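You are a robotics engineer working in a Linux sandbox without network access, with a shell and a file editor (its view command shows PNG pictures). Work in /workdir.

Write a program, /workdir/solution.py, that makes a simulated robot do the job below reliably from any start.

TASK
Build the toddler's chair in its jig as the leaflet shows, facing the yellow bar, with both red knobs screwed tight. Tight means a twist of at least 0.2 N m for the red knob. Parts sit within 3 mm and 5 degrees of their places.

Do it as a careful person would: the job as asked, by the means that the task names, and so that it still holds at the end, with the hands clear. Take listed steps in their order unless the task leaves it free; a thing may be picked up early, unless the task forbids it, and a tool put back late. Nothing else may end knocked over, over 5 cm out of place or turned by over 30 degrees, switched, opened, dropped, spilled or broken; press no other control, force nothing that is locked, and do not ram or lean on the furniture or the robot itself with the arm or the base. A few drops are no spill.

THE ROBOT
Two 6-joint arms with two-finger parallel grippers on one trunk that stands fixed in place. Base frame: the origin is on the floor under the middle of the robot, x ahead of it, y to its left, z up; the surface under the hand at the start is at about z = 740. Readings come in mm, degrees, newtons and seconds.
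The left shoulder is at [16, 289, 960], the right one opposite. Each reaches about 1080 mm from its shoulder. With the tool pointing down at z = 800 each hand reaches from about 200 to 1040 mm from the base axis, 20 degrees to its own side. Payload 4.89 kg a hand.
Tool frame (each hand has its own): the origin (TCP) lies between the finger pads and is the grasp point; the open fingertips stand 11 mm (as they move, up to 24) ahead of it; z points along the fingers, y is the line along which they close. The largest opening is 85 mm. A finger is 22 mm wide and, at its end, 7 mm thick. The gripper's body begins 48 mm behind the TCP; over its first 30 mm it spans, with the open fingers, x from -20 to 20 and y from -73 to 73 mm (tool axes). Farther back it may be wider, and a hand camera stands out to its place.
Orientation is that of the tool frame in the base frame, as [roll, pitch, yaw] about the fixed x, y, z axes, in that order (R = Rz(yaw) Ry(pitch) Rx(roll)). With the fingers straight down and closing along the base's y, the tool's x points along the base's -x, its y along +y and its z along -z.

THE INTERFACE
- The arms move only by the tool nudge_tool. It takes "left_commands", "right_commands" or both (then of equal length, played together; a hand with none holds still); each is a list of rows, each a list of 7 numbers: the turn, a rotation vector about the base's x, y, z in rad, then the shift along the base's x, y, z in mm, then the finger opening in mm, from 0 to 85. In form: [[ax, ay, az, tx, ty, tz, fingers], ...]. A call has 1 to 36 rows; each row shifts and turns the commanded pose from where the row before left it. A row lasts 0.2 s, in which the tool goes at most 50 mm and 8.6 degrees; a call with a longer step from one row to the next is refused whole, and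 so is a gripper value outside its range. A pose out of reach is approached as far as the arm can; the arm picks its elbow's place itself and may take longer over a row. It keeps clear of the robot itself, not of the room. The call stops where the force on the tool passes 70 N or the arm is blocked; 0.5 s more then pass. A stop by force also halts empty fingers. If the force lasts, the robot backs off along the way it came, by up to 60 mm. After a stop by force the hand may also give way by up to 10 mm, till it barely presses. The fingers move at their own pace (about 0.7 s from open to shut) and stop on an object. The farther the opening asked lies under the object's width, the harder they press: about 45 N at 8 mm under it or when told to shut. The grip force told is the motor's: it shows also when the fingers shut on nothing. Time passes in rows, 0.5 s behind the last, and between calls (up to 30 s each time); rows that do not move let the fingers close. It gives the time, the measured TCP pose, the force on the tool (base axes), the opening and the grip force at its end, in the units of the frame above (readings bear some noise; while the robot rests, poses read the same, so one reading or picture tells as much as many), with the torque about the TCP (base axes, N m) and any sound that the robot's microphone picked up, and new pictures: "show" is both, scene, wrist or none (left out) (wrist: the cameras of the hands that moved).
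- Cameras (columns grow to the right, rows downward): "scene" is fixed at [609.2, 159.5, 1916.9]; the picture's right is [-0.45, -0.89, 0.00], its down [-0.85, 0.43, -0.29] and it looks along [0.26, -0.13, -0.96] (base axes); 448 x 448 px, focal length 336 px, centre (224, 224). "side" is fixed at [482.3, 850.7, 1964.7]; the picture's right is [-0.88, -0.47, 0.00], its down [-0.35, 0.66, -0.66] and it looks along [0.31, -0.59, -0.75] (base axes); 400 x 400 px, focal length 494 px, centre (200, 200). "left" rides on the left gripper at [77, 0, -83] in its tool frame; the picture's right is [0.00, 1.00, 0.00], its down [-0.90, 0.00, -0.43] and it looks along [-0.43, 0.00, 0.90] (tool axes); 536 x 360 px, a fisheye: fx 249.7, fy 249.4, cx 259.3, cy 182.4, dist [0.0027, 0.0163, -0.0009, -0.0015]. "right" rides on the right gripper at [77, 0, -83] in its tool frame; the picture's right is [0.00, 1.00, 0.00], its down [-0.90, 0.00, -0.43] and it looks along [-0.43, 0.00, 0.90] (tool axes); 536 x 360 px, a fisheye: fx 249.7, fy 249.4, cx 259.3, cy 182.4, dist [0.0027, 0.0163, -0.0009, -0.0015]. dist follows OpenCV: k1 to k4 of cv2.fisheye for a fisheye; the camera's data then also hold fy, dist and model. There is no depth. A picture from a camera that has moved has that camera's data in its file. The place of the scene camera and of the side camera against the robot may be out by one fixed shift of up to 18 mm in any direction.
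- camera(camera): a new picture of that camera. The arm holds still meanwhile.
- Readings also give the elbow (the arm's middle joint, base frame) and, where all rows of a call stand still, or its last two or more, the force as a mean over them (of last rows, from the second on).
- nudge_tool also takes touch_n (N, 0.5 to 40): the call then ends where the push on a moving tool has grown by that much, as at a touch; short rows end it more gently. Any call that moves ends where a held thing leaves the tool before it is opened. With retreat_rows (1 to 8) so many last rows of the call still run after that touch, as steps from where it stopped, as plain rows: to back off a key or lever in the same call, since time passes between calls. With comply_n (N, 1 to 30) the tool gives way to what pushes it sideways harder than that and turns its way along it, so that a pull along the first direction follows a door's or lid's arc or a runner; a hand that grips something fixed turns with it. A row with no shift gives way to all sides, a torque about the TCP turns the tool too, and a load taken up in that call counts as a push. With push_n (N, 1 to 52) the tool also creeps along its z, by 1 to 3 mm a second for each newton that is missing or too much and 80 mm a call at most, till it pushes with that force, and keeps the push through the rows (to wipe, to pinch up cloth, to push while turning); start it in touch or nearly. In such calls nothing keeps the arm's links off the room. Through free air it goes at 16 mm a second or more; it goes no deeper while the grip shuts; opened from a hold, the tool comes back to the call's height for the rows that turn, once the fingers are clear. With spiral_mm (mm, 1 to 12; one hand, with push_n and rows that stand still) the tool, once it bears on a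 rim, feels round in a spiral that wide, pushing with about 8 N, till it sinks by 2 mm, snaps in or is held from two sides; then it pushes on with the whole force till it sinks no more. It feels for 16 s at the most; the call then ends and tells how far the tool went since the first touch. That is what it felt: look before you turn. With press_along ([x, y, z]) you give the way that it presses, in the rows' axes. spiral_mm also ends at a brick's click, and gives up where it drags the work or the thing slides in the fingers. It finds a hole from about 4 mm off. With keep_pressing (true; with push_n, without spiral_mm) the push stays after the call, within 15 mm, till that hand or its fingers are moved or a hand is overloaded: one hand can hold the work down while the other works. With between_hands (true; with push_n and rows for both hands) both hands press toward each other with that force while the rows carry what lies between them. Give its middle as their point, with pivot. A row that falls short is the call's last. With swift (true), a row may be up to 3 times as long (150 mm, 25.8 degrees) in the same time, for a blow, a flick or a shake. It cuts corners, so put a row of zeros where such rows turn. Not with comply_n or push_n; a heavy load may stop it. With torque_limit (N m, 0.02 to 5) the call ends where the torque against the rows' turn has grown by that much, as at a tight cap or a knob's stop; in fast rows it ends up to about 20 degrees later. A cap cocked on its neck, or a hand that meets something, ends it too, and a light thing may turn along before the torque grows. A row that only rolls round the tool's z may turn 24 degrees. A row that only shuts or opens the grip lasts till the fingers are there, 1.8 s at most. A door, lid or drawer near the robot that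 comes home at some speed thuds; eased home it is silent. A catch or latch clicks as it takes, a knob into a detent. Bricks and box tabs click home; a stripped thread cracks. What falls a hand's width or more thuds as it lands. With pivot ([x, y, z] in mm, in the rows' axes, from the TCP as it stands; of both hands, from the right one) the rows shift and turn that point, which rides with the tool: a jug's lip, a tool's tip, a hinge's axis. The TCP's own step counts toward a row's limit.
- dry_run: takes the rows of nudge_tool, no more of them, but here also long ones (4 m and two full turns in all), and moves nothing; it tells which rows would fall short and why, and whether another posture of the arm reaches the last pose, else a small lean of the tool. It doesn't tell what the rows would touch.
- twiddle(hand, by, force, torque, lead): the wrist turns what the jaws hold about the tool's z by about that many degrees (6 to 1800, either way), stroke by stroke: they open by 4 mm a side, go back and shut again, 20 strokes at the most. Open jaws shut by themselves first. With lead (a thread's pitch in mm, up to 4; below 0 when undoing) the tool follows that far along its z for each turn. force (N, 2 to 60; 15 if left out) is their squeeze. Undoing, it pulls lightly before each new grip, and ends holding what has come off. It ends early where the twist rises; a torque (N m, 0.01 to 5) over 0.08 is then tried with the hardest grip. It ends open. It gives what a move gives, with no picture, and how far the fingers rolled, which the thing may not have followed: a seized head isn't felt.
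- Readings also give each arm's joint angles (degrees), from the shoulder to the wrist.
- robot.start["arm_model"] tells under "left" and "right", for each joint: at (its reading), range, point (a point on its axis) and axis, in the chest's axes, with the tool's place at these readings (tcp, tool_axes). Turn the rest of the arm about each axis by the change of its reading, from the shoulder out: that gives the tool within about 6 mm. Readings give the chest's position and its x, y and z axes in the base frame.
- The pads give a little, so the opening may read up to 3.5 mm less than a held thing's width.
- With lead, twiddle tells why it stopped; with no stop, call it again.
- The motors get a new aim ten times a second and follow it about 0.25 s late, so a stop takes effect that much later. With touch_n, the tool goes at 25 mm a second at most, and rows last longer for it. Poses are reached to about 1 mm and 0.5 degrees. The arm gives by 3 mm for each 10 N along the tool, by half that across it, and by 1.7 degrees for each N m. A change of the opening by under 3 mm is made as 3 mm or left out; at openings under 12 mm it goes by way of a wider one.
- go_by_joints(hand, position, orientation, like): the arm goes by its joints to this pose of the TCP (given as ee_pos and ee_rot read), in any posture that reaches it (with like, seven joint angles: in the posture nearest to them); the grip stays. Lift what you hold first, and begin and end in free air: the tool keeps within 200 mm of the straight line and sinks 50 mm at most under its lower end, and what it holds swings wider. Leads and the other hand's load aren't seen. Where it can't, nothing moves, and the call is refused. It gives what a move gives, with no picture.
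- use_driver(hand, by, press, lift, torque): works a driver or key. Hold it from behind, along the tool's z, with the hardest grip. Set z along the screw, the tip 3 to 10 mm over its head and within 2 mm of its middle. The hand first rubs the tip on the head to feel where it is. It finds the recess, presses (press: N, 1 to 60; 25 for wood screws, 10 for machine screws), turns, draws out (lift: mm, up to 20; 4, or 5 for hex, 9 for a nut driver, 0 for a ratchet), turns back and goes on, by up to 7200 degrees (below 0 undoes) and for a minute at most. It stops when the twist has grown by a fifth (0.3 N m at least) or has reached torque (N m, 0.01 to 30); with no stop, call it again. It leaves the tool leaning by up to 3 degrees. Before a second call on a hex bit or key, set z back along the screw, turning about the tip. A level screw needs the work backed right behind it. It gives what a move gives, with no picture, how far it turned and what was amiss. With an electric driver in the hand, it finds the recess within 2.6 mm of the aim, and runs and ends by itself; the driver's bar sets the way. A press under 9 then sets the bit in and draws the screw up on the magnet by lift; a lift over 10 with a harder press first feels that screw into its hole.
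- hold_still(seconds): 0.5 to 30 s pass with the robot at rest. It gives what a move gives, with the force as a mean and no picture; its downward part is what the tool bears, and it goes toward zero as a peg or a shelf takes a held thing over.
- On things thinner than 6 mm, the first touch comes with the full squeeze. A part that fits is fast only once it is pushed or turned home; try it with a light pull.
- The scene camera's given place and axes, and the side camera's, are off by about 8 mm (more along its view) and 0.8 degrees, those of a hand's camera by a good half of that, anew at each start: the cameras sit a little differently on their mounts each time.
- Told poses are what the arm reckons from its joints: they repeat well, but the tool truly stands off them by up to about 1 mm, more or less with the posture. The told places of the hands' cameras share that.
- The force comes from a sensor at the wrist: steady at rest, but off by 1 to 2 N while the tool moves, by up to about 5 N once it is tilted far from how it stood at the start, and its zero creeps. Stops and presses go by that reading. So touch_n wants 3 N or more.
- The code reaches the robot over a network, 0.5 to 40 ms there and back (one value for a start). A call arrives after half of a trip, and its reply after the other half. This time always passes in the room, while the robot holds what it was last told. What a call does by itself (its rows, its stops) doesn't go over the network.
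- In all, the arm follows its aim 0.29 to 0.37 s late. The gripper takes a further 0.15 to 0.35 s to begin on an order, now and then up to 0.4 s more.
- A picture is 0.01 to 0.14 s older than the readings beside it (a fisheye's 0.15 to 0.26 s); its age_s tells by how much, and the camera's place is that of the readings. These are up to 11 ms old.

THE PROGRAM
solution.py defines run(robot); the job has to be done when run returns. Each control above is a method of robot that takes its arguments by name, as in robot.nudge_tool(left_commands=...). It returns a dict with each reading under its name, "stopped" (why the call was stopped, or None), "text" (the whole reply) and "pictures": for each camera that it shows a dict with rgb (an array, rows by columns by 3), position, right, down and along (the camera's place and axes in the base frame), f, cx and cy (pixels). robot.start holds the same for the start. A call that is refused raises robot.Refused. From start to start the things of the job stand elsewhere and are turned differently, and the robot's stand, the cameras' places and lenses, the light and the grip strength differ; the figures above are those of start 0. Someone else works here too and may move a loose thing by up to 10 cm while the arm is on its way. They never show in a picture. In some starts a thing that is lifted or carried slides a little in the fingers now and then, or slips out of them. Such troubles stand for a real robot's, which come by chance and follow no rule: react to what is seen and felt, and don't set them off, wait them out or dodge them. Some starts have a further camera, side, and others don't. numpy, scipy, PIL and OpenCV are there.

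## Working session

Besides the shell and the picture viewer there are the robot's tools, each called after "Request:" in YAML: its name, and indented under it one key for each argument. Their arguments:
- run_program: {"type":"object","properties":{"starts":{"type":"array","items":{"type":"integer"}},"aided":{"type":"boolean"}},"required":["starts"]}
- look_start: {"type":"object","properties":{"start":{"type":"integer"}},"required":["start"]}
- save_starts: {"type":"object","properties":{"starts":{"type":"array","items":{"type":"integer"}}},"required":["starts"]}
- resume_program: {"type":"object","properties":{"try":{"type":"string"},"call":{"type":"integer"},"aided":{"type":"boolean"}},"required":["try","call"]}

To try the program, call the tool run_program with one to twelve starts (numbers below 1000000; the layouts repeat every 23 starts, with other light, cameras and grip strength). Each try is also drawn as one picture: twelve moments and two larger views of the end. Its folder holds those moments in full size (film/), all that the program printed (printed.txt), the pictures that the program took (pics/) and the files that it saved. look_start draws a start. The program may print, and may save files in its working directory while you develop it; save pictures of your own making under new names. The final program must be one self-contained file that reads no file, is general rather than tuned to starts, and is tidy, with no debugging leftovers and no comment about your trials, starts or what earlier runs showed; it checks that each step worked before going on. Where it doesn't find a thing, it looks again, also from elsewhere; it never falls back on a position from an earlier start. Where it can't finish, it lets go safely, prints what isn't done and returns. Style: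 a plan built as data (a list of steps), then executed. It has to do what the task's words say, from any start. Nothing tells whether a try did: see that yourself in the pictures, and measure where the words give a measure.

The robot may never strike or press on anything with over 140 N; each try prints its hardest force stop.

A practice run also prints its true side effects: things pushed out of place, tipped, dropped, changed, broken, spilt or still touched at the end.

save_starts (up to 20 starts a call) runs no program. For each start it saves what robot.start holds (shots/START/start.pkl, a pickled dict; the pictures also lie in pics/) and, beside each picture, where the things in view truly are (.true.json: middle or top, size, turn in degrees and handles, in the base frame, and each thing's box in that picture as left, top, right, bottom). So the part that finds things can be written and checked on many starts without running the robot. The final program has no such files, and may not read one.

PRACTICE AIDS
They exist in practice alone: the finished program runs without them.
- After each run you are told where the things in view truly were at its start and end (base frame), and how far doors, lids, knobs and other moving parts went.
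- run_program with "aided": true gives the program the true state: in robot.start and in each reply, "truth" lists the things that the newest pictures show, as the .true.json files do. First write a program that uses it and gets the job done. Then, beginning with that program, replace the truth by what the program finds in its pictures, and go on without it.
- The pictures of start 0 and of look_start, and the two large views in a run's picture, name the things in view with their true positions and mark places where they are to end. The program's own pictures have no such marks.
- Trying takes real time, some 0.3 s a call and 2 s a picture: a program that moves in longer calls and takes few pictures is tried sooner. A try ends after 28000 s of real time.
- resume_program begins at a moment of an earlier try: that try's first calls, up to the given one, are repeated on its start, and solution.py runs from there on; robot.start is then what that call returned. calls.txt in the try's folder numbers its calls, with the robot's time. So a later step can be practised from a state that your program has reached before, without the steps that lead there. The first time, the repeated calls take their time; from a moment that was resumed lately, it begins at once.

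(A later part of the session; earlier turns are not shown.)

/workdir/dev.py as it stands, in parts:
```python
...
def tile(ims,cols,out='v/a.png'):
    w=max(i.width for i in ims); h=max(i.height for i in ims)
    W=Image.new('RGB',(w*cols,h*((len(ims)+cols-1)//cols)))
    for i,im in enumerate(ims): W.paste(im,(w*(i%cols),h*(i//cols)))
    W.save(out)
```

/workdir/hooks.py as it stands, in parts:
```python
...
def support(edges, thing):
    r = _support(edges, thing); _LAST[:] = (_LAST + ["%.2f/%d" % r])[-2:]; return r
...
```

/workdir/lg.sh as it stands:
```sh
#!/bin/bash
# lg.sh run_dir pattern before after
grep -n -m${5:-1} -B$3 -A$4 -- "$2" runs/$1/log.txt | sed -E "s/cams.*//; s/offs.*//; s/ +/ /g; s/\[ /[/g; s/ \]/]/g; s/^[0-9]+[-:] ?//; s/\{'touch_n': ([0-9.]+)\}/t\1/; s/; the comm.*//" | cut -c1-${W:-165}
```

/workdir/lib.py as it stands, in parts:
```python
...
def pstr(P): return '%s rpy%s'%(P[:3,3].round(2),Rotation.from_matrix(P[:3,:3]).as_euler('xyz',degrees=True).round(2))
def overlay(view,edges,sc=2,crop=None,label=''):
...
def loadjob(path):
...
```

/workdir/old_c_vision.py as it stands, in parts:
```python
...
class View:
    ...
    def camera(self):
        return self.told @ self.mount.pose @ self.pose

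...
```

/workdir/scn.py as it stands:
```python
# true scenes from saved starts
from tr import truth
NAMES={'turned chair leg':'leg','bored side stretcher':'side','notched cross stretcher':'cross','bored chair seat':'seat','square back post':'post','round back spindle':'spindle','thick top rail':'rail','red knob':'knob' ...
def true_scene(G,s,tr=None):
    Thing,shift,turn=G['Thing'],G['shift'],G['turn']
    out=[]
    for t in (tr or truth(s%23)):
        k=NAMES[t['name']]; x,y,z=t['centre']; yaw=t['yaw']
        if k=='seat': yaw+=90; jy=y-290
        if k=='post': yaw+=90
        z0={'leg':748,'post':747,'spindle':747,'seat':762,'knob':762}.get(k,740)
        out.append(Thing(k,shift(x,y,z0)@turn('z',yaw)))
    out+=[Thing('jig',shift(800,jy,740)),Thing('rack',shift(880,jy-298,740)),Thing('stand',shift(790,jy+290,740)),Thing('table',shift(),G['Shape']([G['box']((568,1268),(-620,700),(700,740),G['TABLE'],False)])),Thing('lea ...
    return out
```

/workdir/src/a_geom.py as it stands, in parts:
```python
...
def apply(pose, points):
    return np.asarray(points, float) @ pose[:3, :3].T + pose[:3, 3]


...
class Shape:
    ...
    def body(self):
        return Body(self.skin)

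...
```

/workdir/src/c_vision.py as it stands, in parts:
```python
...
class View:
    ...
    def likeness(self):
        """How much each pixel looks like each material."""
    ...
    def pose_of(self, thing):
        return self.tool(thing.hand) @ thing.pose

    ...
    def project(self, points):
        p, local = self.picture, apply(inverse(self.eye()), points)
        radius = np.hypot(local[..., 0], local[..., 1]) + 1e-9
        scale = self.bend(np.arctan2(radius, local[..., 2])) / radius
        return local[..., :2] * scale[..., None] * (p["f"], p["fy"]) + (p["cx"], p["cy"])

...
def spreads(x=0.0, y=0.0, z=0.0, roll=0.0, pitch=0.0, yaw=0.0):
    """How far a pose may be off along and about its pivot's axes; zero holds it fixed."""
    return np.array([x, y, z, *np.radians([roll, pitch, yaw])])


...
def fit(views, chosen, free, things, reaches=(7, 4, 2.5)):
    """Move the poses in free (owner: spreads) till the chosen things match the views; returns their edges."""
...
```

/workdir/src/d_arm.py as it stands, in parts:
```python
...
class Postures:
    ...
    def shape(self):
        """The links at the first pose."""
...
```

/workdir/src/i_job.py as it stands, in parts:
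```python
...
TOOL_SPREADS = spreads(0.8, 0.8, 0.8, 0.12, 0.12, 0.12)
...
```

```bash
cd /workdir && cat > t/s1.py <<'E'
from lib import *
import sys
# usage: s1.py kind file...
ims=[]
for spec in sys.argv[1:]:
    kind,f=spec.split(':')
    job,views=loadjob(f)
    for v in views:
        k=min([x for x in job.things if x.kind==kind],key=lambda x:np.linalg.norm(v.project(apply(v.pose_of(x),x.shape.body.middle))-(259,190)))
        E=fit([v],[k],{k:spreads(1.5,1.5,yaw=1.5),v.offsets[v.hand]:TOOL_SPREADS},job.things)
        print(f,support(E,k),pstr(k.pose))
        ims.append(overlay(v,E,1.6,None,f[-8:-4]))
        c=v.project(apply(v.pose_of(k),k.shape.body.middle)).astype(int)
        print('colour',(v.colour[c[1],c[0]]-v.camera.table_colour), v.picture['rgb'][c[1],c[0]])
tile(ims,2)
E
W=200 ./lg.sh 020_start12 "confirm knob False" 1 0;  W=200 ./lg.sh 020_start22 "confirm spindle False" 1 0 5; ./py t/s1.py cross:runs/020_start6/look0185.pkl
```

```text
look0523 ('right',)
confirm knob False 0.49/36 [854.9 -369.2 762.] rpy[0. 0. 0.]
look0328 ('right',)
confirm spindle False 0.07/117 [639.2 19.1 739.] rpy[0. 0. -0.]
--
confirm spindle True 0.88/544 [915.6 -216.7 747.] rpy[0. 0. 0.1]
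confirm spindle False 0.11/473 [635.4 21.8 739.] rpy[0. 0. -0.]
--
look0437 ('right',)
confirm spindle False 0.04/124 [689.1 -16.4 739.] rpy[0. 0. -0.]
--
confirm post True 0.87/613 [915.9 -83.5 747.] rpy[0. 0. -3.6]
confirm spindle False 0.04/443 [688.9 -14.9 739.] rpy[0. 0. -0.]
--
look0466 ('right',)
confirm spindle False 0.29/114 [666.3 43.6 748.8] rpy[90. 0. -53.8]
runs/020_start6/look0185.pkl (np.float64(0.38626609442060084), 230) [940.78 419.27 740.  ] rpy[ 0.    0.   95.49]
colour [ 0.96 -0.43  0.55] [202 185 141]
```

View /workdir/v/a.png

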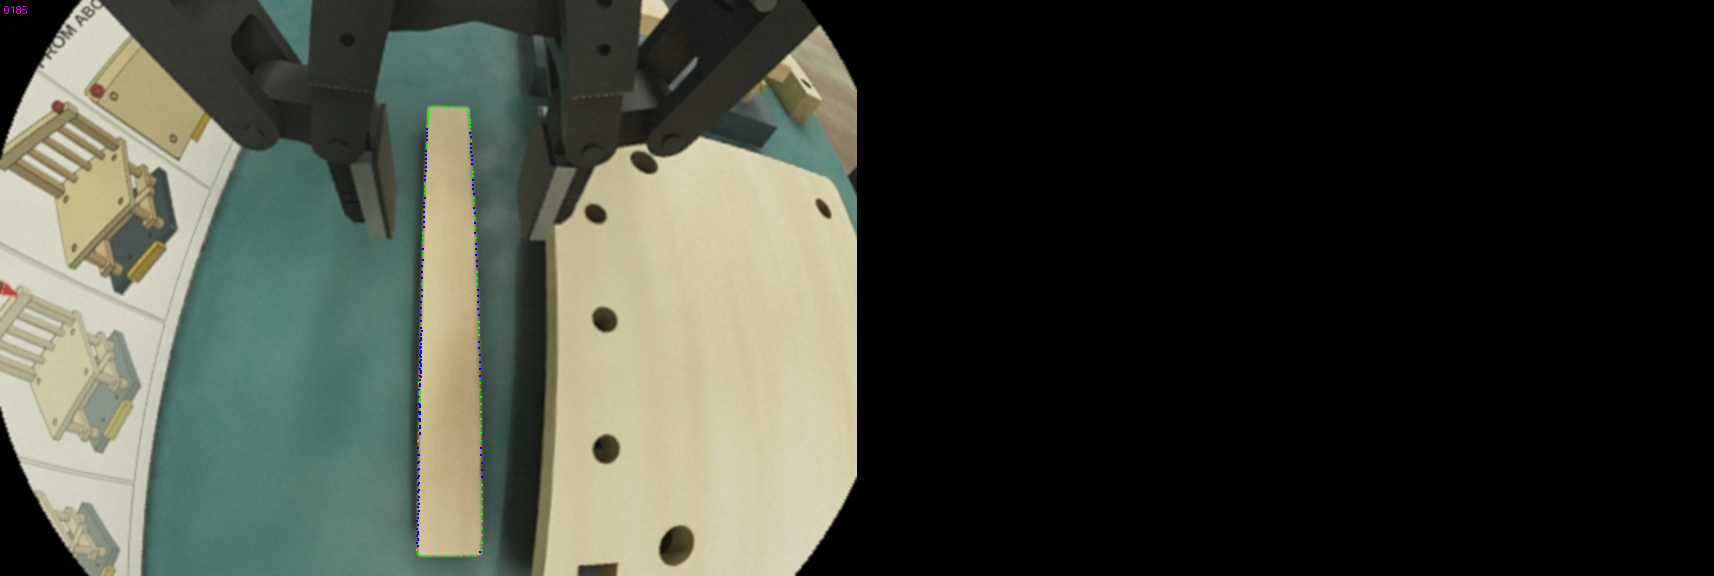

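```bash
cd /workdir && cat > t/s2.py <<'E'
from lib import *
job,views=loadjob('runs/020_start6/look0185.pkl'); v=views[0]
print(v.camera.table_colour)
for y in (100,200,250):
    for x in list(range(229,241))+list(range(270,282)):
        print(y,x,v.picture['rgb'][y,x],v.colour[y,x]-v.camera.table_colour,v.likeness[y,x,:2])
E
./py t/s2.py | awk 'NR<50'
```

```text
[-0.77 -0.16 -1.25]
100 229 [56 77 71] [ 0.13 -0.02 -1.34] [0. 1.]
100 230 [55 75 68] [ 0.15 -0.03 -1.4 ] [0. 1.]
100 231 [54 72 66] [ 0.18 -0.02 -1.48] [0. 1.]
100 232 [51 68 62] [ 0.23 -0.05 -1.57] [0. 1.]
100 233 [55 67 56] [ 0.46 -0.19 -1.53] [0.   0.04]
100 234 [81 82 65] [ 0.78 -0.34 -1.1 ] [0.94 0.  ]
100 235 [122 113  86] [ 0.93 -0.42 -0.49] [1. 0.]
100 236 [158 143 108] [ 0.98 -0.46 -0.05] [1. 0.]
100 237 [170 152 112] [ 1.01 -0.5   0.11] [1. 0.]
100 238 [173 156 114] [ 1.   -0.51  0.18] [1. 0.]
100 239 [176 160 118] [ 0.98 -0.51  0.22] [1. 0.]
100 240 [175 159 116] [ 0.99 -0.52  0.21] [1. 0.]
100 270 [203 187 143] [ 0.95 -0.41  0.58] [1. 0.]
100 271 [206 190 147] [ 0.95 -0.4   0.59] [1. 0.]
100 272 [201 186 146] [ 0.94 -0.37  0.51] [1. 0.]
100 273 [164 154 121] [ 0.92 -0.37  0.1 ] [1. 0.]
100 274 [82 78 58] [ 0.88 -0.4  -0.93] [1. 0.]
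100 275 [41 45 35] [ 0.68 -0.32 -2.04] [0. 0.]
100 276 [42 52 45] [ 0.37 -0.14 -2.12] [0.   0.25]
100 277 [43 58 50] [ 0.21 -0.11 -1.87] [0.   0.97]
100 278 [48 67 58] [ 0.11 -0.1  -1.57] [0. 1.]
100 279 [58 82 74] [ 0.05 -0.05 -1.18] [0. 1.]
100 280 [68 97 89] [ 0.02 -0.03 -0.86] [0. 1.]
100 281 [ 72 104  96] [-0.   -0.02 -0.71] [0. 1.]
200 229 [67 86 79] [ 0.26 -0.01 -1.09] [0. 1.]
200 230 [69 88 81] [ 0.26 -0.01 -1.07] [0. 1.]
200 231 [66 85 79] [ 0.25 -0.   -1.1 ] [0. 1.]
200 232 [67 87 80] [ 0.24 -0.01 -1.09] [0. 1.]
200 233 [67 86 79] [ 0.26 -0.01 -1.1 ] [0. 1.]
200 234 [67 84 78] [ 0.29 -0.   -1.14] [0.   0.99]
200 235 [67 83 76] [ 0.34 -0.04 -1.17] [0.   0.72]
200 236 [70 82 71] [ 0.51 -0.14 -1.13] [0.01 0.01]
200 237 [93 94 77] [ 0.76 -0.29 -0.75] [1. 0.]
200 238 [141 134 103] [ 0.89 -0.39 -0.13] [1. 0.]
200 239 [183 169 130] [ 0.95 -0.4   0.29] [1. 0.]
200 240 [192 176 136] [ 0.97 -0.4   0.43] [1. 0.]
200 270 [201 186 147] [ 0.94 -0.36  0.51] [1. 0.]
200 271 [159 148 117] [ 0.92 -0.35  0.05] [1. 0.]
200 272 [77 77 58] [ 0.83 -0.38 -0.98] [1. 0.]
200 273 [41 51 40] [ 0.5  -0.27 -1.9 ] [0. 0.]
200 274 [44 59 53] [ 0.23 -0.07 -1.88] [0.   0.96]
200 275 [47 65 59] [ 0.14 -0.04 -1.65] [0. 1.]
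200 276 [53 75 67] [ 0.08 -0.05 -1.36] [0. 1.]
200 277 [63 88 81] [ 0.06 -0.03 -1.05] [0. 1.]
200 278 [68 97 88] [ 0.03 -0.04 -0.85] [0. 1.]
200 279 [ 71 102  94] [ 0.   -0.02 -0.73] [0. 1.]
200 280 [ 74 107  99] [-0.01 -0.02 -0.65] [0. 1.]
200 281 [ 74 108  98] [-0.03 -0.04 -0.62] [0. 1.]
```

```bash
cd /workdir && W=230 ./lg.sh 020_start1 "left the tool" 9 2; echo; W=230 ./lg.sh 020_start12 "MISHAP" 12 0 3; cat runs/020_start12/printed.txt | tail; grep -c "  take" runs/020_start*/log.txt
```

```text
#350 797s r 18 [865.8 -229.5 975.6] rpy[179.9 49.7 174.9] dev [0.8 1. 0.2] [0.09 0.29 -0.07] F [-2.3, -1.6, 0.4] T [0.21, -0.14, 0.19] g 31.5 
#351 799s r 4 [865.6 -229.5 935.1] rpy[179.9 49.8 175.] dev [0.6 1. -0.3] [0.08 0.19 0.03] F [-1.9, -2.1, 1.0] T [0.24, -0.06, 0.26] g 31.5 
#352 800s r 1 [865.6 -229.5 935.1] rpy[179.9 49.8 175.] dev [0.6 1. -0.3] [0.08 0.19 0.03] F [-1.8, -1.9, 1.2] T [0.23, -0.03, 0.25] g 35.5 
look0353 ('right',)
confirm post True 0.94/185 [916.5 -234.6 747.] rpy[0. 0. -2.5]
#354 801s r 3 [881.7 -230.8 922.7] rpy[-179.9 49.7 177.5] dev [0.3 1. 0.1] [-0.05 0.3 -0.1] F [-2.3, -1.7, 1.1] T [0.21, -0.07, 0.23] g 35.5 
#355 804s r 10 t7 [913.3 -234.1 896.5] rpy[-179.9 49.7 177.5] dev [1.4 0.3 -0.4] [-0.05 0.3 -0.1] F [-2.0, -1.3, 0.7] T [0.18, -0.09, 0.17] g 35.5 
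#356 806s r 1 [913.3 -234.2 896.4] rpy[180. 49.7 177.5] dev [1.4 0.2 -0.5] [0.01 0.3 -0.02] F [-1.7, -1.5, 0.9] T [0.23, -0.04, 0.2] g 22.0 
#357 808s r 7 [913.1 -234.1 946.1] rpy[-179.9 49.7 177.5] dev [1.2 0.3 -0.8] [-0.05 0.3 -0.1] F [-2.1, -2.2, 0.3] T [0.28, -0.08, 0.25] g 22.0 
#358 810s r 9 [844.3 -233.7 1045.6] rpy[180. 49.7 177.5] dev [1.2 0.4 -0.5] [0.06 -0. 0.08] F [-1.3, -1.7, 0.6] T [0.22, -0.02, 0.2] g 0.0 stopped in row 9 (right hand): the held thing left the tool
MISHAP stopped in row 9 (right hand): the held thing left the tool
RECOVER

STEP lay out the bars call 23 real 112 cpu 24 
take rail left rough score -0.6 [1049. 51.2 740.] rpy[0. 0. 75.5] way [-0.56 0.14 0.82] goal [614. 71. 740.] rpy[0. 0. 90.]
#24 72s l 1 [559.9 481.1 1119.9] rpy[179.8 10. -179.9] dev [-0.1 1.1 -0.1] [0.2 0. 0.13] F [0.2, 0.0, 0.7] T [-0.02, 0.06, 0.01] g 42.2 
#25 78s l 25 [1010.1 95.7 824.7] rpy[144.9 -0. 75.6] dev [-0.4 0.5 -0.6] [-0.02 -0.1 0.06] F [-1.3, 1.9, 1.1] T [-0.22, -0.02, -0.12] g 42.2 
look0026 ('left',)
confirm rail True 0.97/241 [1049.3 50.8 740.] rpy[0. 0. 75.6]
#27 79s l 3 [1021.1 93.2 808.3] rpy[144.9 -0. 75.6] dev [-0.8 1.2 -0.6] [-0.02 -0.1 -0.01] F [-1.2, 1.3, 0.9] T [-0.15, -0.02, -0.06] g 42.2 
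#28 82s l 11 t7 [1044.6 86.4 776.8] rpy[144.9 -0. 75.6] dev [0.5 0.2 0.6] [-0.02 -0.1 -0.01] F [-0.8, 1.2, 0.7] T [-0.15, -0.01, -0.05] g 42.2 
#29 84s l 1 [1045.1 86.5 781.9] rpy[144.8 -0.1 75.6] dev [1. 0.3 5.7] [0.05 -0.22 -0.01] F [-3.0, 2.1, 7.2] T [-0.17, 0.01, -0.1] g 29.4 
#30 86s l 7 [1044.7 86.3 826.8] rpy[145.1 -0.2 75.6] dev [0.6 0.1 0.6] [0.22 0.05 -0.01] F [-0.7, 1.6, -0.5] T [-0.15, 0.02, -0.12] g 25.6 
#31 92s l 26 [614.5 92.7 849.4] rpy[180. -0.1 90.] dev [0.5 -0.3 0.9] [0.1 0. -0.] F [0.7, 0.0, -1.0] T [0.06, 0.11, -0.01] g 25.6 
#32 94s l 5 [615.1 92.7 809.3] rpy[180. 0. 90.] dev [1.1 -0.3 0.8] [-0. 0. -0.] F [-0.2, 0.2, 0.5] T [-0.02, 0.0, 0.01] g 15.4 stopped in row 5 (left hand): the held thing left the tool
MISHAP stopped in row 5 (left hand): the held thing left the tool
--
take rail right score 3.7 [596.3 106.6 752.] rpy[90. 0. 89.7] way [-0. -0.26 0.97] goal [900.7 50.5 1046.] rpy[0. 0. 90.]
#430 996s l 27 [560.9 479.8 1120.9] rpy[179.6 9.9 179.9] dev [0.9 -0.2 0.9] [0.39 0.1 -0.03] F [-0.2, -0.3, 0.4] T [0.03, -0.02, 0.02] g 85.1 
#431 1001s r 20 [612.8 41.8 902.3] rpy[180. 15.1 -90.3] dev [-0.2 -0.4 -0.8] [0.1 -0. -0.03] F [0.6, 0.2, 0.2] T [-0.02, 0.04, 0.02] g 35.8 
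#432 1003s r 5 [612.4 62.7 825.7] rpy[180. 15.1 -90.3] dev [-0.7 -0.2 -0.1] [0.1 -0. -0.03] F [0.4, 0.5, 0.7] T [-0.07, 0.02, 0.02] g 35.8 
#433 1004s r 1 [612.4 62.6 825.7] rpy[180. 15.1 -90.3] dev [-0.7 -0.3 -0.1] [0.1 -0. -0.03] F [0.8, 0.2, 0.7] T [-0.04, 0.08, 0.04] g 49.9 
look0434 ('right',)
confirm rail True 0.70/194 [596.3 106.4 752.] rpy[90. 0. 89.7]
#435 1005s r 3 [612.9 67.5 806.4] rpy[180. 15.1 -90.3] dev [-0.2 -0.4 -0.1] [0.1 -0. 0.04] F [0.3, -0.1, -0.1] T [0.01, 0.02, 0.02] g 49.9 
#436 1008s r 11 t7 [612.4 77.5 767.7] rpy[180. 15.1 -90.3] dev [-0.7 -0.8 -0.2] [0.1 -0. 0.04] F [0.4, 0.2, 0.7] T [-0.02, 0.04, 0.03] g 49.9 
#437 1010s r 1 [612.4 77.5 767.8] rpy[180. 15.1 -90.3] dev [-0.7 -0.8 -0.1] [0.1 -0. 0.04] F [0.7, 0.2, 0.3] T [0.03, 0.07, 0.0] g 33.9 
#438 1013s r 7 [612.7 77.6 817.5] rpy[180. 15. -90.3] dev [-0.4 -0.7 -0.4] [-0. 0. 0.04] F [0.3, 0.5, -1.7] T [-0.07, 0.02, 0.0] g 33.9 
#439 1014s r 7 [612.3 56.3 895.1] rpy[-179.9 15.1 -90.2] dev [-0.3 -0.6 0.3] [0.1 -0.1 0.07] F [0.3, 0.0, -0.3] T [0.02, 0.02, 0.0] g 23.7 stopped in row 7 (right hand): the held thing left the tool
MISHAP stopped in row 7 (right hand): the held thing left the tool
--
insert True
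#516 1193s r 1 [894.9 142.4 1109.4] rpy[178.6 52.1 -151.] dev [-0.5 -0.5 0.1] [0.14 0.03 0.06] F [1.2, 0.3, 0.4] T [-0.03, 0.18, 0.13] g 39.0 
#517 1195s r 6 [853.8 118.6 1146.1] rpy[178.6 52.1 -151.] dev [-0.6 -0.1 0.2] [0.14 0.03 0.06] F [2.3, 0.3, -0.2] T [0.0, 0.22, 0.17] g 39.0 
look0519 ('left', 'right')
is_at True 0.81/55 [-0.1 0. 1.3] rpy[-0.2 -0. 0.]
STEP fit a knob call 519 real 960 cpu 150 
take knob right score 6.3 [854.4 -369.5 762.] rpy[0. 0. 0.] way [-0.77 -0.21 0.6] goal [900.7 -45.5 1086.] rpy[-0. 0. 0.]
#520 1199s l 17 [560.6 479. 1119.9] rpy[-179.9 9.9 -179.8] dev [0.6 -1. -0.1] [-0.1 0.1 0.18] F [0.1, -0.3, 0.5] T [0.04, 0.04, 0.03] g 85.1 
#521 1204s r 21 [799.7 -383.6 923.4] rpy[-179.8 53.1 -164.8] dev [-0.2 0.5 -0.1] [-0.09 -0.13 0.04] F [2.3, 1.2, 0.3] T [-0.09, 0.27, 0.0] g 39.0 
#522 1206s r 6 [799.5 -383.8 823.2] rpy[-179.8 53.1 -164.8] dev [-0.4 0.3 -0.3] [-0.09 -0.13 0.04] F [2.3, 0.8, 1.0] T [-0.11, 0.34, 0.05] g 39.0 
look0523 ('right',)
confirm knob False 0.49/36 [854.9 -369.2 762.] rpy[0. 0. 0.]
MISHAP the knob is not where it was
lay out the bars: stopped in row 5 (left hand): the held thing left the tool; the commanded pose is now the measured one
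lay out the bars: the rail slipped out
solution.py:1668: UserWarning: Gimbal lock detected. Setting third angle to zero since it is not possible to uniquely determine all angles.
  if before: before(self, *a, **k)
solution.py:1670: UserWarning: Gimbal lock detected. Setting third angle to zero since it is not possible to uniquely determine all angles.
  if after: after(self, r, *a, **k)
fit a rail: stopped in row 7 (right hand): the held thing left the tool; the commanded pose is now the measured one
fit a rail: the rail slipped out
fit a knob: the knob is not where it was
The chair is built.
runs/020_start1/log.txt:15
runs/020_start10/log.txt:15
runs/020_start12/log.txt:22
runs/020_start14/log.txt:15
runs/020_start16/log.txt:18
runs/020_start22/log.txt:17
runs/020_start3/log.txt:16
runs/020_start6/log.txt:11
```

```bash
cd /workdir && W=220 ./lg.sh 020_start16 "no free way" 12 3 1; grep -n "  take\|MISHAP" runs/020_start16/log.txt | cut -c1-200; cat t/r1.py; cat t/p4.py
```

```text
take rail left score 3.3 [958.4 202.5 740.] rpy[0. 0. -89.7] way [-0. 0.82 0.57] goal [900. 50.3 1046.] rpy[0. 0. -90.]
#432 914s r 20 [560.2 -480. 1119.9] rpy[179.9 9.8 179.9] dev [0.2 0. -0.1] [0.1 0.2 -0.08] F [-0.2, 0.6, -0.2] T [-0.05, -0.05, 0.0] g 36.0 
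#433 916s r 1 [560.3 -480. 1119.9] rpy[179.9 9.8 179.9] dev [0.3 0. -0.1] [0.1 0.2 -0.08] F [-0.2, 0.6, 0.1] T [-0.04, -0.03, -0.01] g 85.3 
#434 917s l 1 [809.3 111.7 1023.] rpy[-179.5 -59.7 -60.6] dev [0.3 -0.1 0.] [0.39 -0.07 -0.17] F [3.1, 1.5, 1.6] T [0.03, 0.27, -0.33] g 40.3 
#435 920s l 8 [788.5 271.5 969.7] rpy[-180. -55.1 -89.9] dev [0.5 0. -0.1] [-0.1 -0. -0.17] F [2.9, 0.1, 2.2] T [0.23, 0.16, -0.24] g 40.3 
#436 922s l 11 [958.4 271.7 799.5] rpy[-180. -55.1 -89.9] dev [0.4 0.2 -0.3] [-0.1 -0. -0.17] F [2.5, 0.0, 2.1] T [0.24, 0.16, -0.21] g 40.3 
look0437 ('left',)
confirm rail True 0.77/220 [957.8 203.1 740.] rpy[0. 0. -89.7]
#438 924s l 3 [958.6 255.7 787.8] rpy[-180. -55.1 -89.9] dev [1.1 0. -0.5] [-0.1 -0. -0.24] F [2.6, 0.2, 2.0] T [0.21, 0.14, -0.21] g 40.3 
#439 926s l 11 t7 [958.7 222.8 765.2] rpy[-180. -55.1 -89.9] dev [1. -0.1 -0.2] [-0.1 -0. -0.24] F [2.8, 0.1, 2.0] T [0.21, 0.16, -0.24] g 40.3 
#440 928s l 1 [958.7 222.9 765.2] rpy[-180. -55.1 -89.9] dev [1. -0. -0.2] [-0.1 -0. -0.24] F [2.4, 0.1, 3.2] T [-0.06, 0.17, -0.36] g 24.4 
#441 930s l 7 [958.8 222.4 814.6] rpy[-180. -55. -89.9] dev [1.1 -0.5 -0.8] [-0. -0. -0.24] F [3.0, -0.2, 0.0] T [0.16, 0.18, -0.25] g 24.4 
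MISHAP there is no free way
RECOVER
RECOVER
RECOVER
43:  take cross left rough score 2.0 [1036.5  411.2  740. ] rpy[ 0.   0.  88.9] way [-0.29  0.01  0.96] goal [608.  88. 740.] rpy[ 0.  0. 90.]
53:MISHAP the fingers missed the cross
97:  take cross left rough score 1.8 [1042.4  411.   740. ] rpy[ 0.   0.  88.7] way [-0.29  0.01  0.96] goal [608.  88. 740.] rpy[ 0.  0. 90.]
107:MISHAP the fingers missed the cross
151:  take cross left rough score 1.6 [1048.  411.  740.] rpy[ 0.   0.  86.1] way [-0.29  0.02  0.96] goal [608.  88. 740.] rpy[ 0.  0. 90.]
167:  take rail left rough score -1.0 [1053.9   62.9  740. ] rpy[ 0.   0.  39.2] way [-0.48  0.04  0.88] goal [958. 193. 740.] rpy[  0.   0. -90.]
182:  take leg left  score 6.9 [ 843.4 -117.8  748. ] rpy[0. 0. 0.] way [-0.56  0.32  0.77] goal [869.1 135.3 746. ] rpy[ 0.  0. -0.]
208:  take leg left  score 6.9 [ 843.6 -183.8  748. ] rpy[0. 0. 0.] way [-0.56  0.32  0.77] goal [869.  -34.7 746. ] rpy[ 0.  0. -0.]
235:  take leg right  score 6.8 [ 843.6 -316.4  748. ] rpy[0. 0. 0.] way [-0.56 -0.32  0.77] goal [729.1 135.3 746. ] rpy[-0.  0. -0.]
268:  take leg right  score 6.9 [ 843.6 -250.2  748. ] rpy[0. 0. 0.] way [-0.62 -0.17  0.77] goal [729.  -34.7 746. ] rpy[-0.  0. -0.]
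297:  take side left  score 5.2 [ 622.8 -162.6  740. ] rpy[ 0.   0.  97.8] way [-0.  0.  1.] goal [799.1 135.3 796. ] rpy[  0.   0. 180.]
327:  take side right  score 5.2 [ 682.  -410.8  740. ] rpy[ 0.  0. 81.] way [-0. -0.  1.] goal [799.  -34.7 796. ] rpy[ 0.  0. -0.]
358:  take cross left  score 6.3 [605.4  97.7 740. ] rpy[ 0.   0.  90.1] way [ 0. -0.  1.] goal [799.   50.3 796. ] rpy[ 0.  0. 90.]
394:  take seat left  score 6.2 [789.5 340.4 762. ] rpy[ 0.  0. -0.] way [-0.9   0.    0.44] goal [809.   50.3 889. ] rpy[ 0.  0. -0.]
426:  take spindle right  score 6.9 [ 915.3 -379.5  747. ] rpy[0.  0.  0.1] way [-0.74 -0.2   0.64] goal [900.   98.3 881. ] rpy[-0.  0. -0.]
457:  take spindle right  score 6.8 [ 915.2 -317.3  747. ] rpy[0.  0.  0.1] way [-0.38 -0.66  0.64] goal [900.   50.3 881. ] rpy[ 0.  0. 15.]
489:  take spindle right  score 6.8 [ 915.4 -255.5  747. ] rpy[0.  0.  0.1] way [-0.38 -0.66  0.64] goal [900.    2.3 881. ] rpy[ 0.  0. 15.]
518:  take post left  score 5.9 [ 915.7 -118.1  747. ] rpy[ 0.   0.  -3.9] way [-0.76  0.05  0.64] goal [900.1 146.3 881. ] rpy[ 0.  0. -0.]
548:  take post right  score 6.4 [ 916.4 -184.8  747. ] rpy[ 0.   0.  -5.1] way [-0.76  0.07  0.64] goal [900.  -45.7 881. ] rpy[ 0.  0. -0.]
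577:  take rail left  score 3.3 [958.4 202.5 740. ] rpy[  0.    0.  -89.7] way [-0.    0.82  0.57] goal [ 900.    50.3 1046. ] rpy[  0.   0. -90.]
589:MISHAP there is no free way
from lib import *
job,views=loadjob('runs/018_start0/look0161.pkl')
job.things[-1]
side=[x for x in job.loose('side')][0]; job.built[PLACES[5]]=side
job.cell.reply.update(right_ee_pos=[559.5,-479.3,1120.],right_ee_rot=[-179.8,9.7,-179.5])
tr=job.transfer_to(PLACES[6]); goal=moved(tr.part.pose@tr.entry,60*tr.way); start=job.cell.tool('left')
print(pstr(start),pstr(goal),Postures('left',np.array([start,goal])).spare)
room=job.room('left'); print(room.clearances(np.array([start,goal]),40))
L=line(start,goal,30,8); print(Postures('left',L).spare, room.clearances(L,40,spare=-999))
P=mirrored('left',*PARK)
t=time.time(); print(room.route(start,P,40) is not None,time.time()-t); r=room.route(P,goal,40); print(r is not None,time.time()-t)
for p in r if r is not None else (): print(pstr(p))
L=line(P,goal,30,8); print(Postures('left',L).spare, room.clearances(L,40,spare=-999))
from lib import *
import sys
STEPS=[('leg',shift(x,y,6),20) for x,y in LEG_SPOTS]+[('side',shift(0,y,56),100) for y in(85,-85)]+[('cross',shift(0,0,56)@turn('z',90),16),('seat',shift(10,0,149),7)]+[('spindle',shift(101,y,141),15) for y in SPINDLE_Y]+[('post',shift(101,y,141),15) for y in POST_Y]+[('rail',shift(101,0,306)@turn('z',90),42)]+[('knob',shift(101,y,346),6) for y in POST_Y]
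def ts(P):
    z=P[:3,2]; return 'az%d t%d'%(math.degrees(math.atan2(z[1],z[0])),math.degrees(math.acos(min(1,-z[2]))))
def ps(P): return '(%d,%d,%d)'%(*P[:2,3],heading(P))
for s in map(int,sys.argv[1:]):
    things=true_scene(s); jig=first(things,'jig'); done=[]; t=time.time(); out=[]
    def stage(p,k,early):
        kind,home,entry=STEPS[k]; goal=jig.pose@home
        earlier={x[0] for x in STEPS[:k]}-{kind}
        later=[x for x in things if x.kind not in earlier or x in done]+[Thing(a,jig.pose@b) for a,b,_ in STEPS[len(done):k]] if early else things
        if early and Transfers(p,later).to(goal,entry+HOVER): return
        tr=staging(p,things,later,lambda x:Transfers(x,without(later,p)).to(goal,entry+HOVER))
        if tr: out.append('[%s%s>%s%s%s]'%(kind,ps(p.pose),tr.hand[0],'~' if tr.grasps.rough else '',ps(tr.goal))); p.pose=tr.goal; return True
        out.append('[%s%s NO %s]'%(kind,ps(p.pose),[x.kind for x in blockers(p,things,[x for x in things if x.kind in KIT and x not in done])]))
    for p in things:
        if p.kind in BARS: stage(p,[x[0] for x in STEPS].index(p.kind),True)
    for k,(kind,home,entry) in enumerate(STEPS):
        best=None; goal=jig.pose@home; cands=sorted([x for x in things if x.kind==kind and x not in done],key=lambda x:np.linalg.norm((x.pose-goal)[:2,3]))
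        for again in (0,1):
            for p in cands:
                TT=Transfers(p,things); best=TT.to(goal,entry+HOVER)
                if best: break
            if best or again or not any(stage(p,k,False) for p in cands): break
        if best: out.append(best.hand[0] if kind not in('rail','seat') else '%s:%s%.1f(%s)'%(kind,best.hand[0],best.score,ts(best.goal@best.hold)))
        else: out.append(kind.upper())
        p.pose=goal@shift(z={'seat':-9,'knob':-6}.get(kind,0)); done.append(p)
    print(s,int(jig.pose[1,3]),' '.join(out),'%.0fs'%(time.time()-t),flush=True)
```

View /workdir/runs/020_start16/film.png

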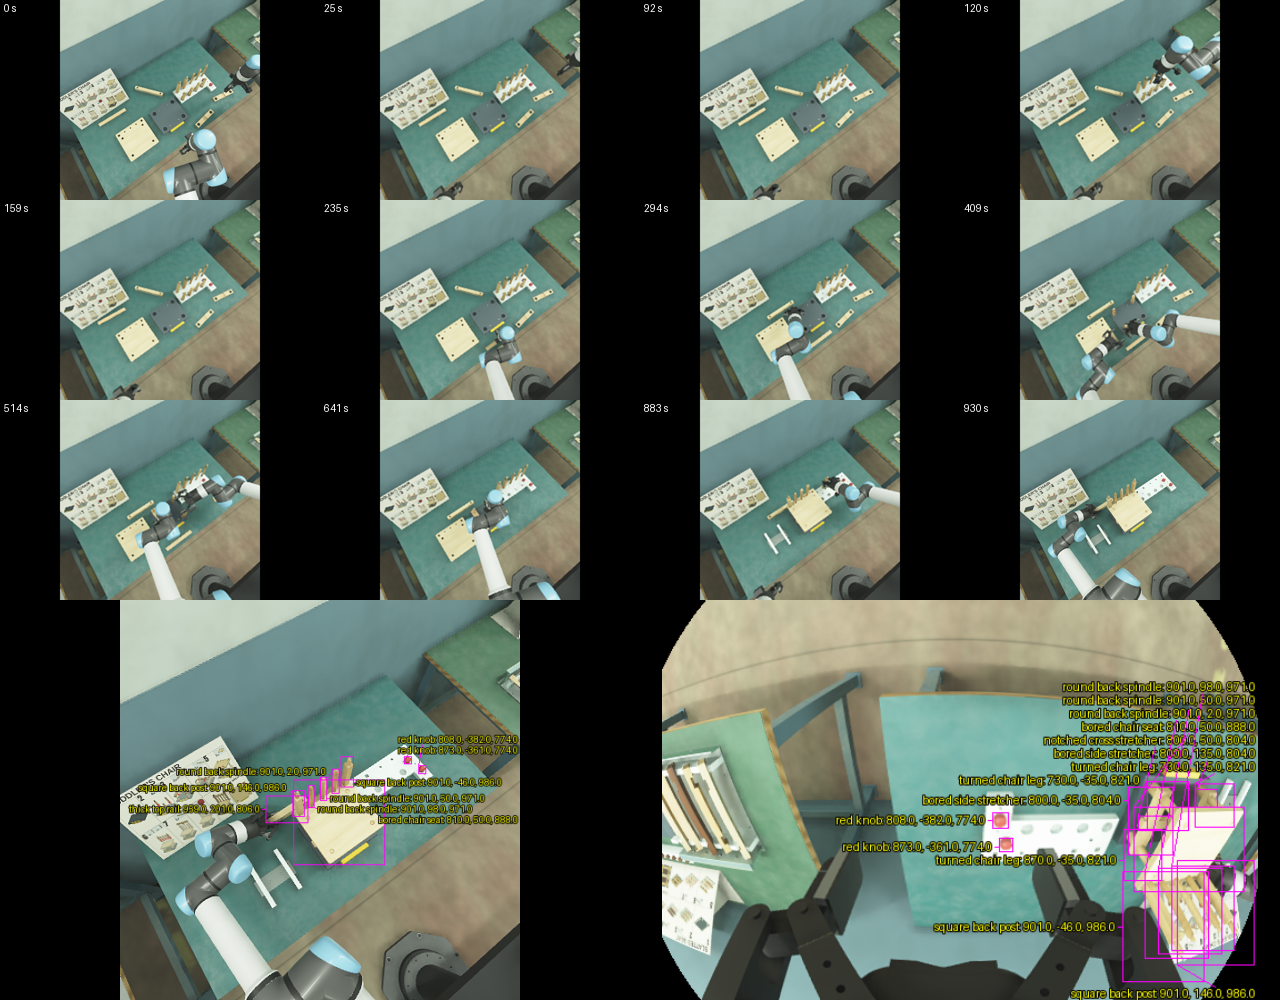

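```bash
cd /workdir && awk '/STEP fit a cross/{f=1} /STEP fit a seat/{f=0} f' runs/020_start10/log.txt | grep -v "look0\|confirm\|search" | sed -E "s/cams.*//; s/offs.*//; s/ +/ /g; s/\[ /[/g; s/ \]/]/g; s/\{'touch_n': ([0-9.]+)\}/t\1/; s/; the comm.*//; s/stopped in row/row/; s/\(left hand\)//; s/\(right hand\)//" | cut -c1-190 | head -60
```

```text
STEP fit a cross call 195 real 425 cpu 66 
 take cross right score 6.3 [607.9 -351.4 740.] rpy[0. 0. 89.8] way [-0. -0. 1.] goal [799.5 -0.7 796.] rpy[0. 0. 90.]
 #196 463s l 22 [558.8 479.6 1119.2] rpy[180. 9.6 179.8] dev [-1.2 -0.4 -0.8] [0. 0.4 -0.2] F [0.5, -0.7, 0.3] T [0.11, 0.05, 0.02] g 85.2 
 #197 464s r 1 [671.8 -85.7 864.8] rpy[-179.8 45.4 -179.9] dev [0.2 -0.4 -0.] [0. 0. 0.] F [0.9, -2.6, -0.5] T [0.36, 0.05, 0.23] g 40.0 
 #198 469s r 21 [608.5 -351.5 826.9] rpy[-179.8 -0.2 -90.3] dev [0.6 -0.1 0.2] [-0.2 -0.2 -0.13] F [0.2, -0.2, -1.0] T [0.05, 0.03, -0.02] g 40.0 
 #200 470s r 3 [607.6 -351.6 806.4] rpy[-179.8 -0.2 -90.3] dev [0.1 -0.1 -0.3] [-0.2 -0.2 -0.1] F [0.6, -0.1, -0.3] T [0.02, 0.07, 0.01] g 40.0 
 #201 473s r 10 t7 [607.8 -351.7 766.3] rpy[-179.8 -0.2 -90.3] dev [0.3 -0.2 -0.4] [-0.2 -0.2 -0.1] F [0.6, -0.4, -0.8] T [0.07, 0.07, 0.02] g 40.0 
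 #202 474s r 1 [607.9 -351.7 766.4] rpy[-179.8 -0.2 -90.3] dev [0.4 -0.2 -0.3] [-0.2 -0.2 -0.1] F [0.6, -0.8, -0.4] T [0.04, 0.07, 0.02] g 24.0 
 #203 476s r 7 [607.2 -351.4 816.1] rpy[-179.8 -0.2 -90.3] dev [-0.3 0.1 -0.6] [-0.2 -0.2 -0.1] F [-0.3, -0.2, -1.2] T [0.03, -0.05, 0.0] g 24.0 
 #204 482s r 26 [729.9 -0.8 1021.6] rpy[-179.8 -0.2 -90.3] dev [0.4 -0.1 -1.1] [-0.2 -0.2 -0.27] F [-0.2, -0.6, -1.4] T [0.09, -0.05, -0.01] g 24.0 
 #205 486s r 13 [799.6 -1. 851.8] rpy[-179.8 -0.2 -90.3] dev [0.1 -0.3 -0.9] [-0.2 -0.2 -0.27] F [0.0, -0.4, -1.2] T [0.07, -0.02, 0.02] g 24.0 
 #206 494s l 30 [695.9 85. 886.7] rpy[-179.6 -60. -40.6] dev [-0.3 -1. -0.8] [0.15 -0.13 -0.25] F [0.9, 0.2, -0.1] T [0.02, 0.03, -0.07] g 85.2 
 watching
 gauge cross ['0.57/168', '0.57/168'] vs home [1.9 0.7 28.9] rpy[0.4 -0. -0.4] hold [-2. -0.1 26.7] rpy[-179.5 0.2 -180.] 
 #209 496s r 3 [800.1 -2.7 852.5] rpy[-179.3 -0.1 -90.3] dev [0. 0.2 -0.5] [0.11 -0.13 -0.37] F [0.4, -0.9, -1.0] T [0.14, 0.06, 0.01] g 24.0 
 gauge cross ['0.64/156', '0.60/168'] vs home [0.6 -0. 29.6] rpy[0.3 -0.2 -0.4] hold [-2.6 0.1 26.7] rpy[-179. 0.3 -180.] 
 #212 498s r 3 [799.9 -2.8 852.1] rpy[-178.8 -0.3 -90.3] dev [-0.1 0.4 -0.8] [-0.01 -0.22 -0.39] F [0.6, -0.5, -1.1] T [0.07, 0.08, 0.01] g 24.0 
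 #213 499s r 3 [800. -2.9 843.3] rpy[-178.8 -0.3 -90.3] dev [0. 0.3 -0.6] [-0.01 -0.22 -0.39] F [-0.6, 0.1, -1.2] T [0.0, -0.08, 0.0] g 24.0 
 #214 503s r 23 t5 [799.9 -3.4 830.7] rpy[-178.8 -0.2 -90.3] dev [-0.1 -0.2 9.3] [0.09 -0.22 -0.39] F [0.2, -0.4, -0.4] T [0.13, -0.01, 0.04] g 24.0 row 17 : the force on the tool changed by
 #215 510s r 32 [800.8 -3.5 830.8] rpy[-179.2 -0.4 -89.8] dev [0.8 -0.3 1.6] [-0.11 0.18 0.11] F [-0.8, -0.6, 3.3] T [0.29, 0.14, -0.03] g 24.0 
 #216 512s r 8 t6 [800.6 -3.4 830.6] rpy[-179.3 -0.3 -90.] dev [0.6 -0.2 9.2] [-0.01 0.28 -0.09] F [0.5, 0.1, -0.4] T [0.15, 0.1, -0.03] g 24.0 row 6 : the force on the tool changed by as mu
 #217 519s r 32 [800.4 -3.1 830.8] rpy[-178.7 -0.4 -89.7] dev [0.4 0.1 1.7] [-0.11 -0.32 0.21] F [-0.1, -0.5, 3.5] T [0.15, 0.14, -0.11] g 24.0 
 insert False
 #218 520s r 4 [800. -3.3 850.9] rpy[-178.6 -0.6 -89.5] dev [0. -0.1 -0.1] [-0.31 -0.42 0.42] F [0.1, -0.7, -1.5] T [0.1, 0.02, 0.02] g 24.0 
 gauge cross ['0.59/167', '0.61/170'] vs home [-0.4 -0.2 28.] rpy[-0.1 0.3 0.5] hold [-2.6 0.5 26.6] rpy[-178.7 0.3 -179.9] 
 #221 522s r 3 [800.3 -3.3 852.8] rpy[-178.6 -0.6 -89.5] dev [0.5 -0.3 -0.1] [-0.25 -0.09 0.47] F [-0.4, -0.3, -1.3] T [0.05, -0.07, 0.0] g 24.0 
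 gauge cross ['0.60/166', '0.58/168'] vs home [-0.6 -0.2 30.1] rpy[0. 0.4 0.5] hold [-2.4 0.9 26.5] rpy[-178.5 0.2 -179.9] 
 #224 524s r 3 [800.2 -3.3 852.7] rpy[-178.1 -0.5 -89.5] dev [0.2 -0.4 -0.] [-0.27 -0.46 0.47] F [-0.1, -0.5, -1.3] T [0.07, -0.03, 0.0] g 24.0 
 #225 525s r 3 [799.9 -2.6 843.3] rpy[-178.8 -0.2 -90.] dev [-0.1 0.3 -0.4] [0.03 0.24 -0.04] F [0.0, 0.1, -0.5] T [0.01, -0.02, 0.03] g 24.0 
 #226 529s r 23 t5 [799.8 -2.8 830.7] rpy[-178.8 -0.3 -90.] dev [-0.2 0.1 9.5] [-0.07 0.24 -0.04] F [0.0, -0.3, -0.5] T [0.0, -0.01, 0.01] g 24.0 row 18 : the force on the tool changed by as
 #227 536s r 32 [800.2 -2.7 830.7] rpy[-178.6 -0.3 -90.] dev [0.2 0.2 1.5] [-0.07 0.04 -0.04] F [-0.3, 0.0, 4.0] T [-0.02, 0.11, 0.01] g 24.0 
 #228 538s r 8 t6 [800.1 -2.5 830.8] rpy[-178.5 -0.3 -90.] dev [0.1 0.4 9.6] [-0.07 -0.06 -0.04] F [0.8, -0.1, 0.4] T [-0.02, 0.05, 0.04] g 24.0 row 6 : the force on the tool changed by as m
 #229 545s r 32 [800.3 -3.3 830.6] rpy[-178.6 -0.2 -90.] dev [0.3 -0.4 1.3] [0.03 0.04 -0.04] F [-0.5, 0.5, 3.9] T [-0.08, 0.21, 0.0] g 24.0 
 insert False
 #230 546s r 4 [800. -3.4 850.8] rpy[-178.5 -0.1 -90.] dev [-0. -0.5 -0.5] [0.13 -0.06 -0.04] F [0.1, -0.3, -1.5] T [0.05, 0.02, 0.0] g 24.0 
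 gauge cross ['0.55/171', '0.60/158'] vs home [-0.2 -0.2 28.1] rpy[-0.2 -0.2 0.] hold [-2.7 0.7 26.8] rpy[-178.7 0.2 -179.9] 
 #233 548s r 3 [800.1 -3.5 852.6] rpy[-178.5 -0.1 -90.] dev [0.2 -0.4 -0.1] [0.15 -0.21 0.] F [0.0, -0.6, -1.9] T [0.1, -0.02, 0.01] g 24.0 
 #234 549s r 3 [800.3 -3.5 842.9] rpy[-178.5 -0.1 -90.] dev [0.4 -0.4 -0.8] [0.15 -0.21 0.] F [0.2, -0.2, -0.5] T [0.04, 0.01, 0.04] g 24.0 
 #235 553s r 23 t5 [800.3 -3.7 830.5] rpy[-178.5 -0.2 -90.] dev [0.4 -0.6 9.3] [0.05 -0.21 0.] F [0.1, -0.1, 0.1] T [-0.03, 0.05, 0.04] g 24.0 row 17 : the force on the tool changed by as mu
 #236 560s r 32 [800.1 -2.9 830.5] rpy[-179.2 -0.2 -90.] dev [0.2 0.2 1.5] [0.05 0.49 -0.] F [-0.1, -0.7, 1.9] T [-0.1, 0.07, -0.01] g 24.0 
 #237 562s r 8 t6 [800. -3. 830.5] rpy[-179.2 -0.2 -90.] dev [0.1 0.1 9.3] [0.05 0.49 -0.] F [0.6, 0.0, 0.0] T [0.03, 0.03, 0.01] g 24.0 row 5 : the force on the tool changed by as much as w
 #238 569s r 32 [800. -3.9 830.6] rpy[-178.4 -0.2 -90.1] dev [0.1 -0.8 1.6] [0.05 -0.31 -0.1] F [-0.4, -0.2, 4.1] T [-0.01, 0.07, -0.03] g 24.0 
 insert False
 #239 570s r 4 [799.6 -3.8 851.1] rpy[-178.4 -0.1 -90.] dev [-0.3 -0.7 -0.1] [0.15 -0.31 0.] F [0.2, 0.0, -1.5] T [0.0, 0.03, 0.0] g 24.0 
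 gauge cross ['0.54/170', '0.53/170'] vs home [0.7 -0.1 28.3] rpy[-0.2 -0. -0.1] hold [-4. 0.8 26.7] rpy[-178.7 0.1 -179.9] 
 #242 572s r 3 [800. -4.7 852.9] rpy[-178.4 -0.1 -90.] dev [0.4 -0.2 0.1] [0.05 -0.24 -0.1] F [0.3, 0.1, -1.2] T [-0.02, 0.04, 0.0] g 24.0 
 #243 573s r 3 [799.9 -4.8 843.7] rpy[-178.4 -0.1 -90.] dev [0.3 -0.3 -0.1] [0.05 -0.24 -0.1] F [0.0, -0.6, -0.7] T [0.1, 0.0, 0.02] g 24.0 
 #244 577s r 23 t5 [800. -5.2 830.7] rpy[-178.4 -0.2 -90.] dev [0.4 -0.7 9.4] [-0.05 -0.24 -0.1] F [-0.2, -0.3, 0.2] T [0.02, -0.06, 0.03] g 24.0 row 18 : the force on the tool changed by as
 #245 584s r 32 [799.8 -4.8 830.7] rpy[-178.4 -0.1 -90.1] dev [0.2 -0.3 1.5] [0.05 -0.24 -0.2] F [0.6, -0.2, 2.6] T [-0.02, 0.03, -0.03] g 24.0 
 #246 586s r 8 t6 [799.6 -4.7 830.7] rpy[-178.4 -0.2 -90.] dev [-0. -0.2 9.4] [-0.05 -0.24 -0.1] F [0.1, 0.2, 0.5] T [0.03, 0.04, -0.01] g 24.0 row 5 : the force on the tool changed by as mu
 #247 593s r 32 [800.4 -4.2 830.5] rpy[-179.1 -0.1 -90.1] dev [0.8 0.3 1.3] [0.05 0.46 -0.2] F [-0.1, -0.9, 3.4] T [-0.03, 0.14, -0.01] g 24.0 
 insert False
 #248 594s r 4 [800. -4.1 851.4] rpy[-179.1 0.2 -90.] dev [0.4 0.4 -0.] [0.35 0.46 -0.1] F [0.3, -0.6, -1.6] T [0.1, 0.04, -0.01] g 24.0 
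MISHAP the cross does not go in
RECOVER
 #249 601s l 30 [559.3 479.5 1119.2] rpy[179.7 10.1 179.5] dev [-0.7 -0.5 -0.8] [0.29 -0.1 -0.45] F [1.0, -0.8, -1.0] T [0.09, 0.1, 0.01] g 85.2 
 #250 603s r 5 [800.3 -3.9 890.8] rpy[-179.1 0.2 -90.] dev [0.3 0.2 -0.5] [0. 0. -0.] F [-0.4, -0.3, -1.5] T [0.05, -0.06, 0.0] g 24.0 
 #251 606s r 8 [730.1 -3.9 951.1] rpy[-179.1 0.2 -90.] dev [0.1 0.2 -0.2] [-0. -0. -0.] F [0.4, -0.8, -0.6] T [0.13, 0.06, 0.0] g 24.0 
 #252 608s r 9 [630.2 -4. 891.2] rpy[-179.6 0.5 -90.] dev [0.2 0.1 -0.1] [0.3 0.5 0.] F [0.5, -0.3, -1.5] T [0.07, 0.07, 0.01] g 24.0 
 #253 611s r 11 [608.6 -108.5 793.9] rpy[-178.9 -0.1 -90.] dev [0.4 0.4 -0.8] [0.01 0.23 -0.14] F [0.3, -0.1, -1.4] T [0.03, 0.04, -0.01] g 24.0 
```

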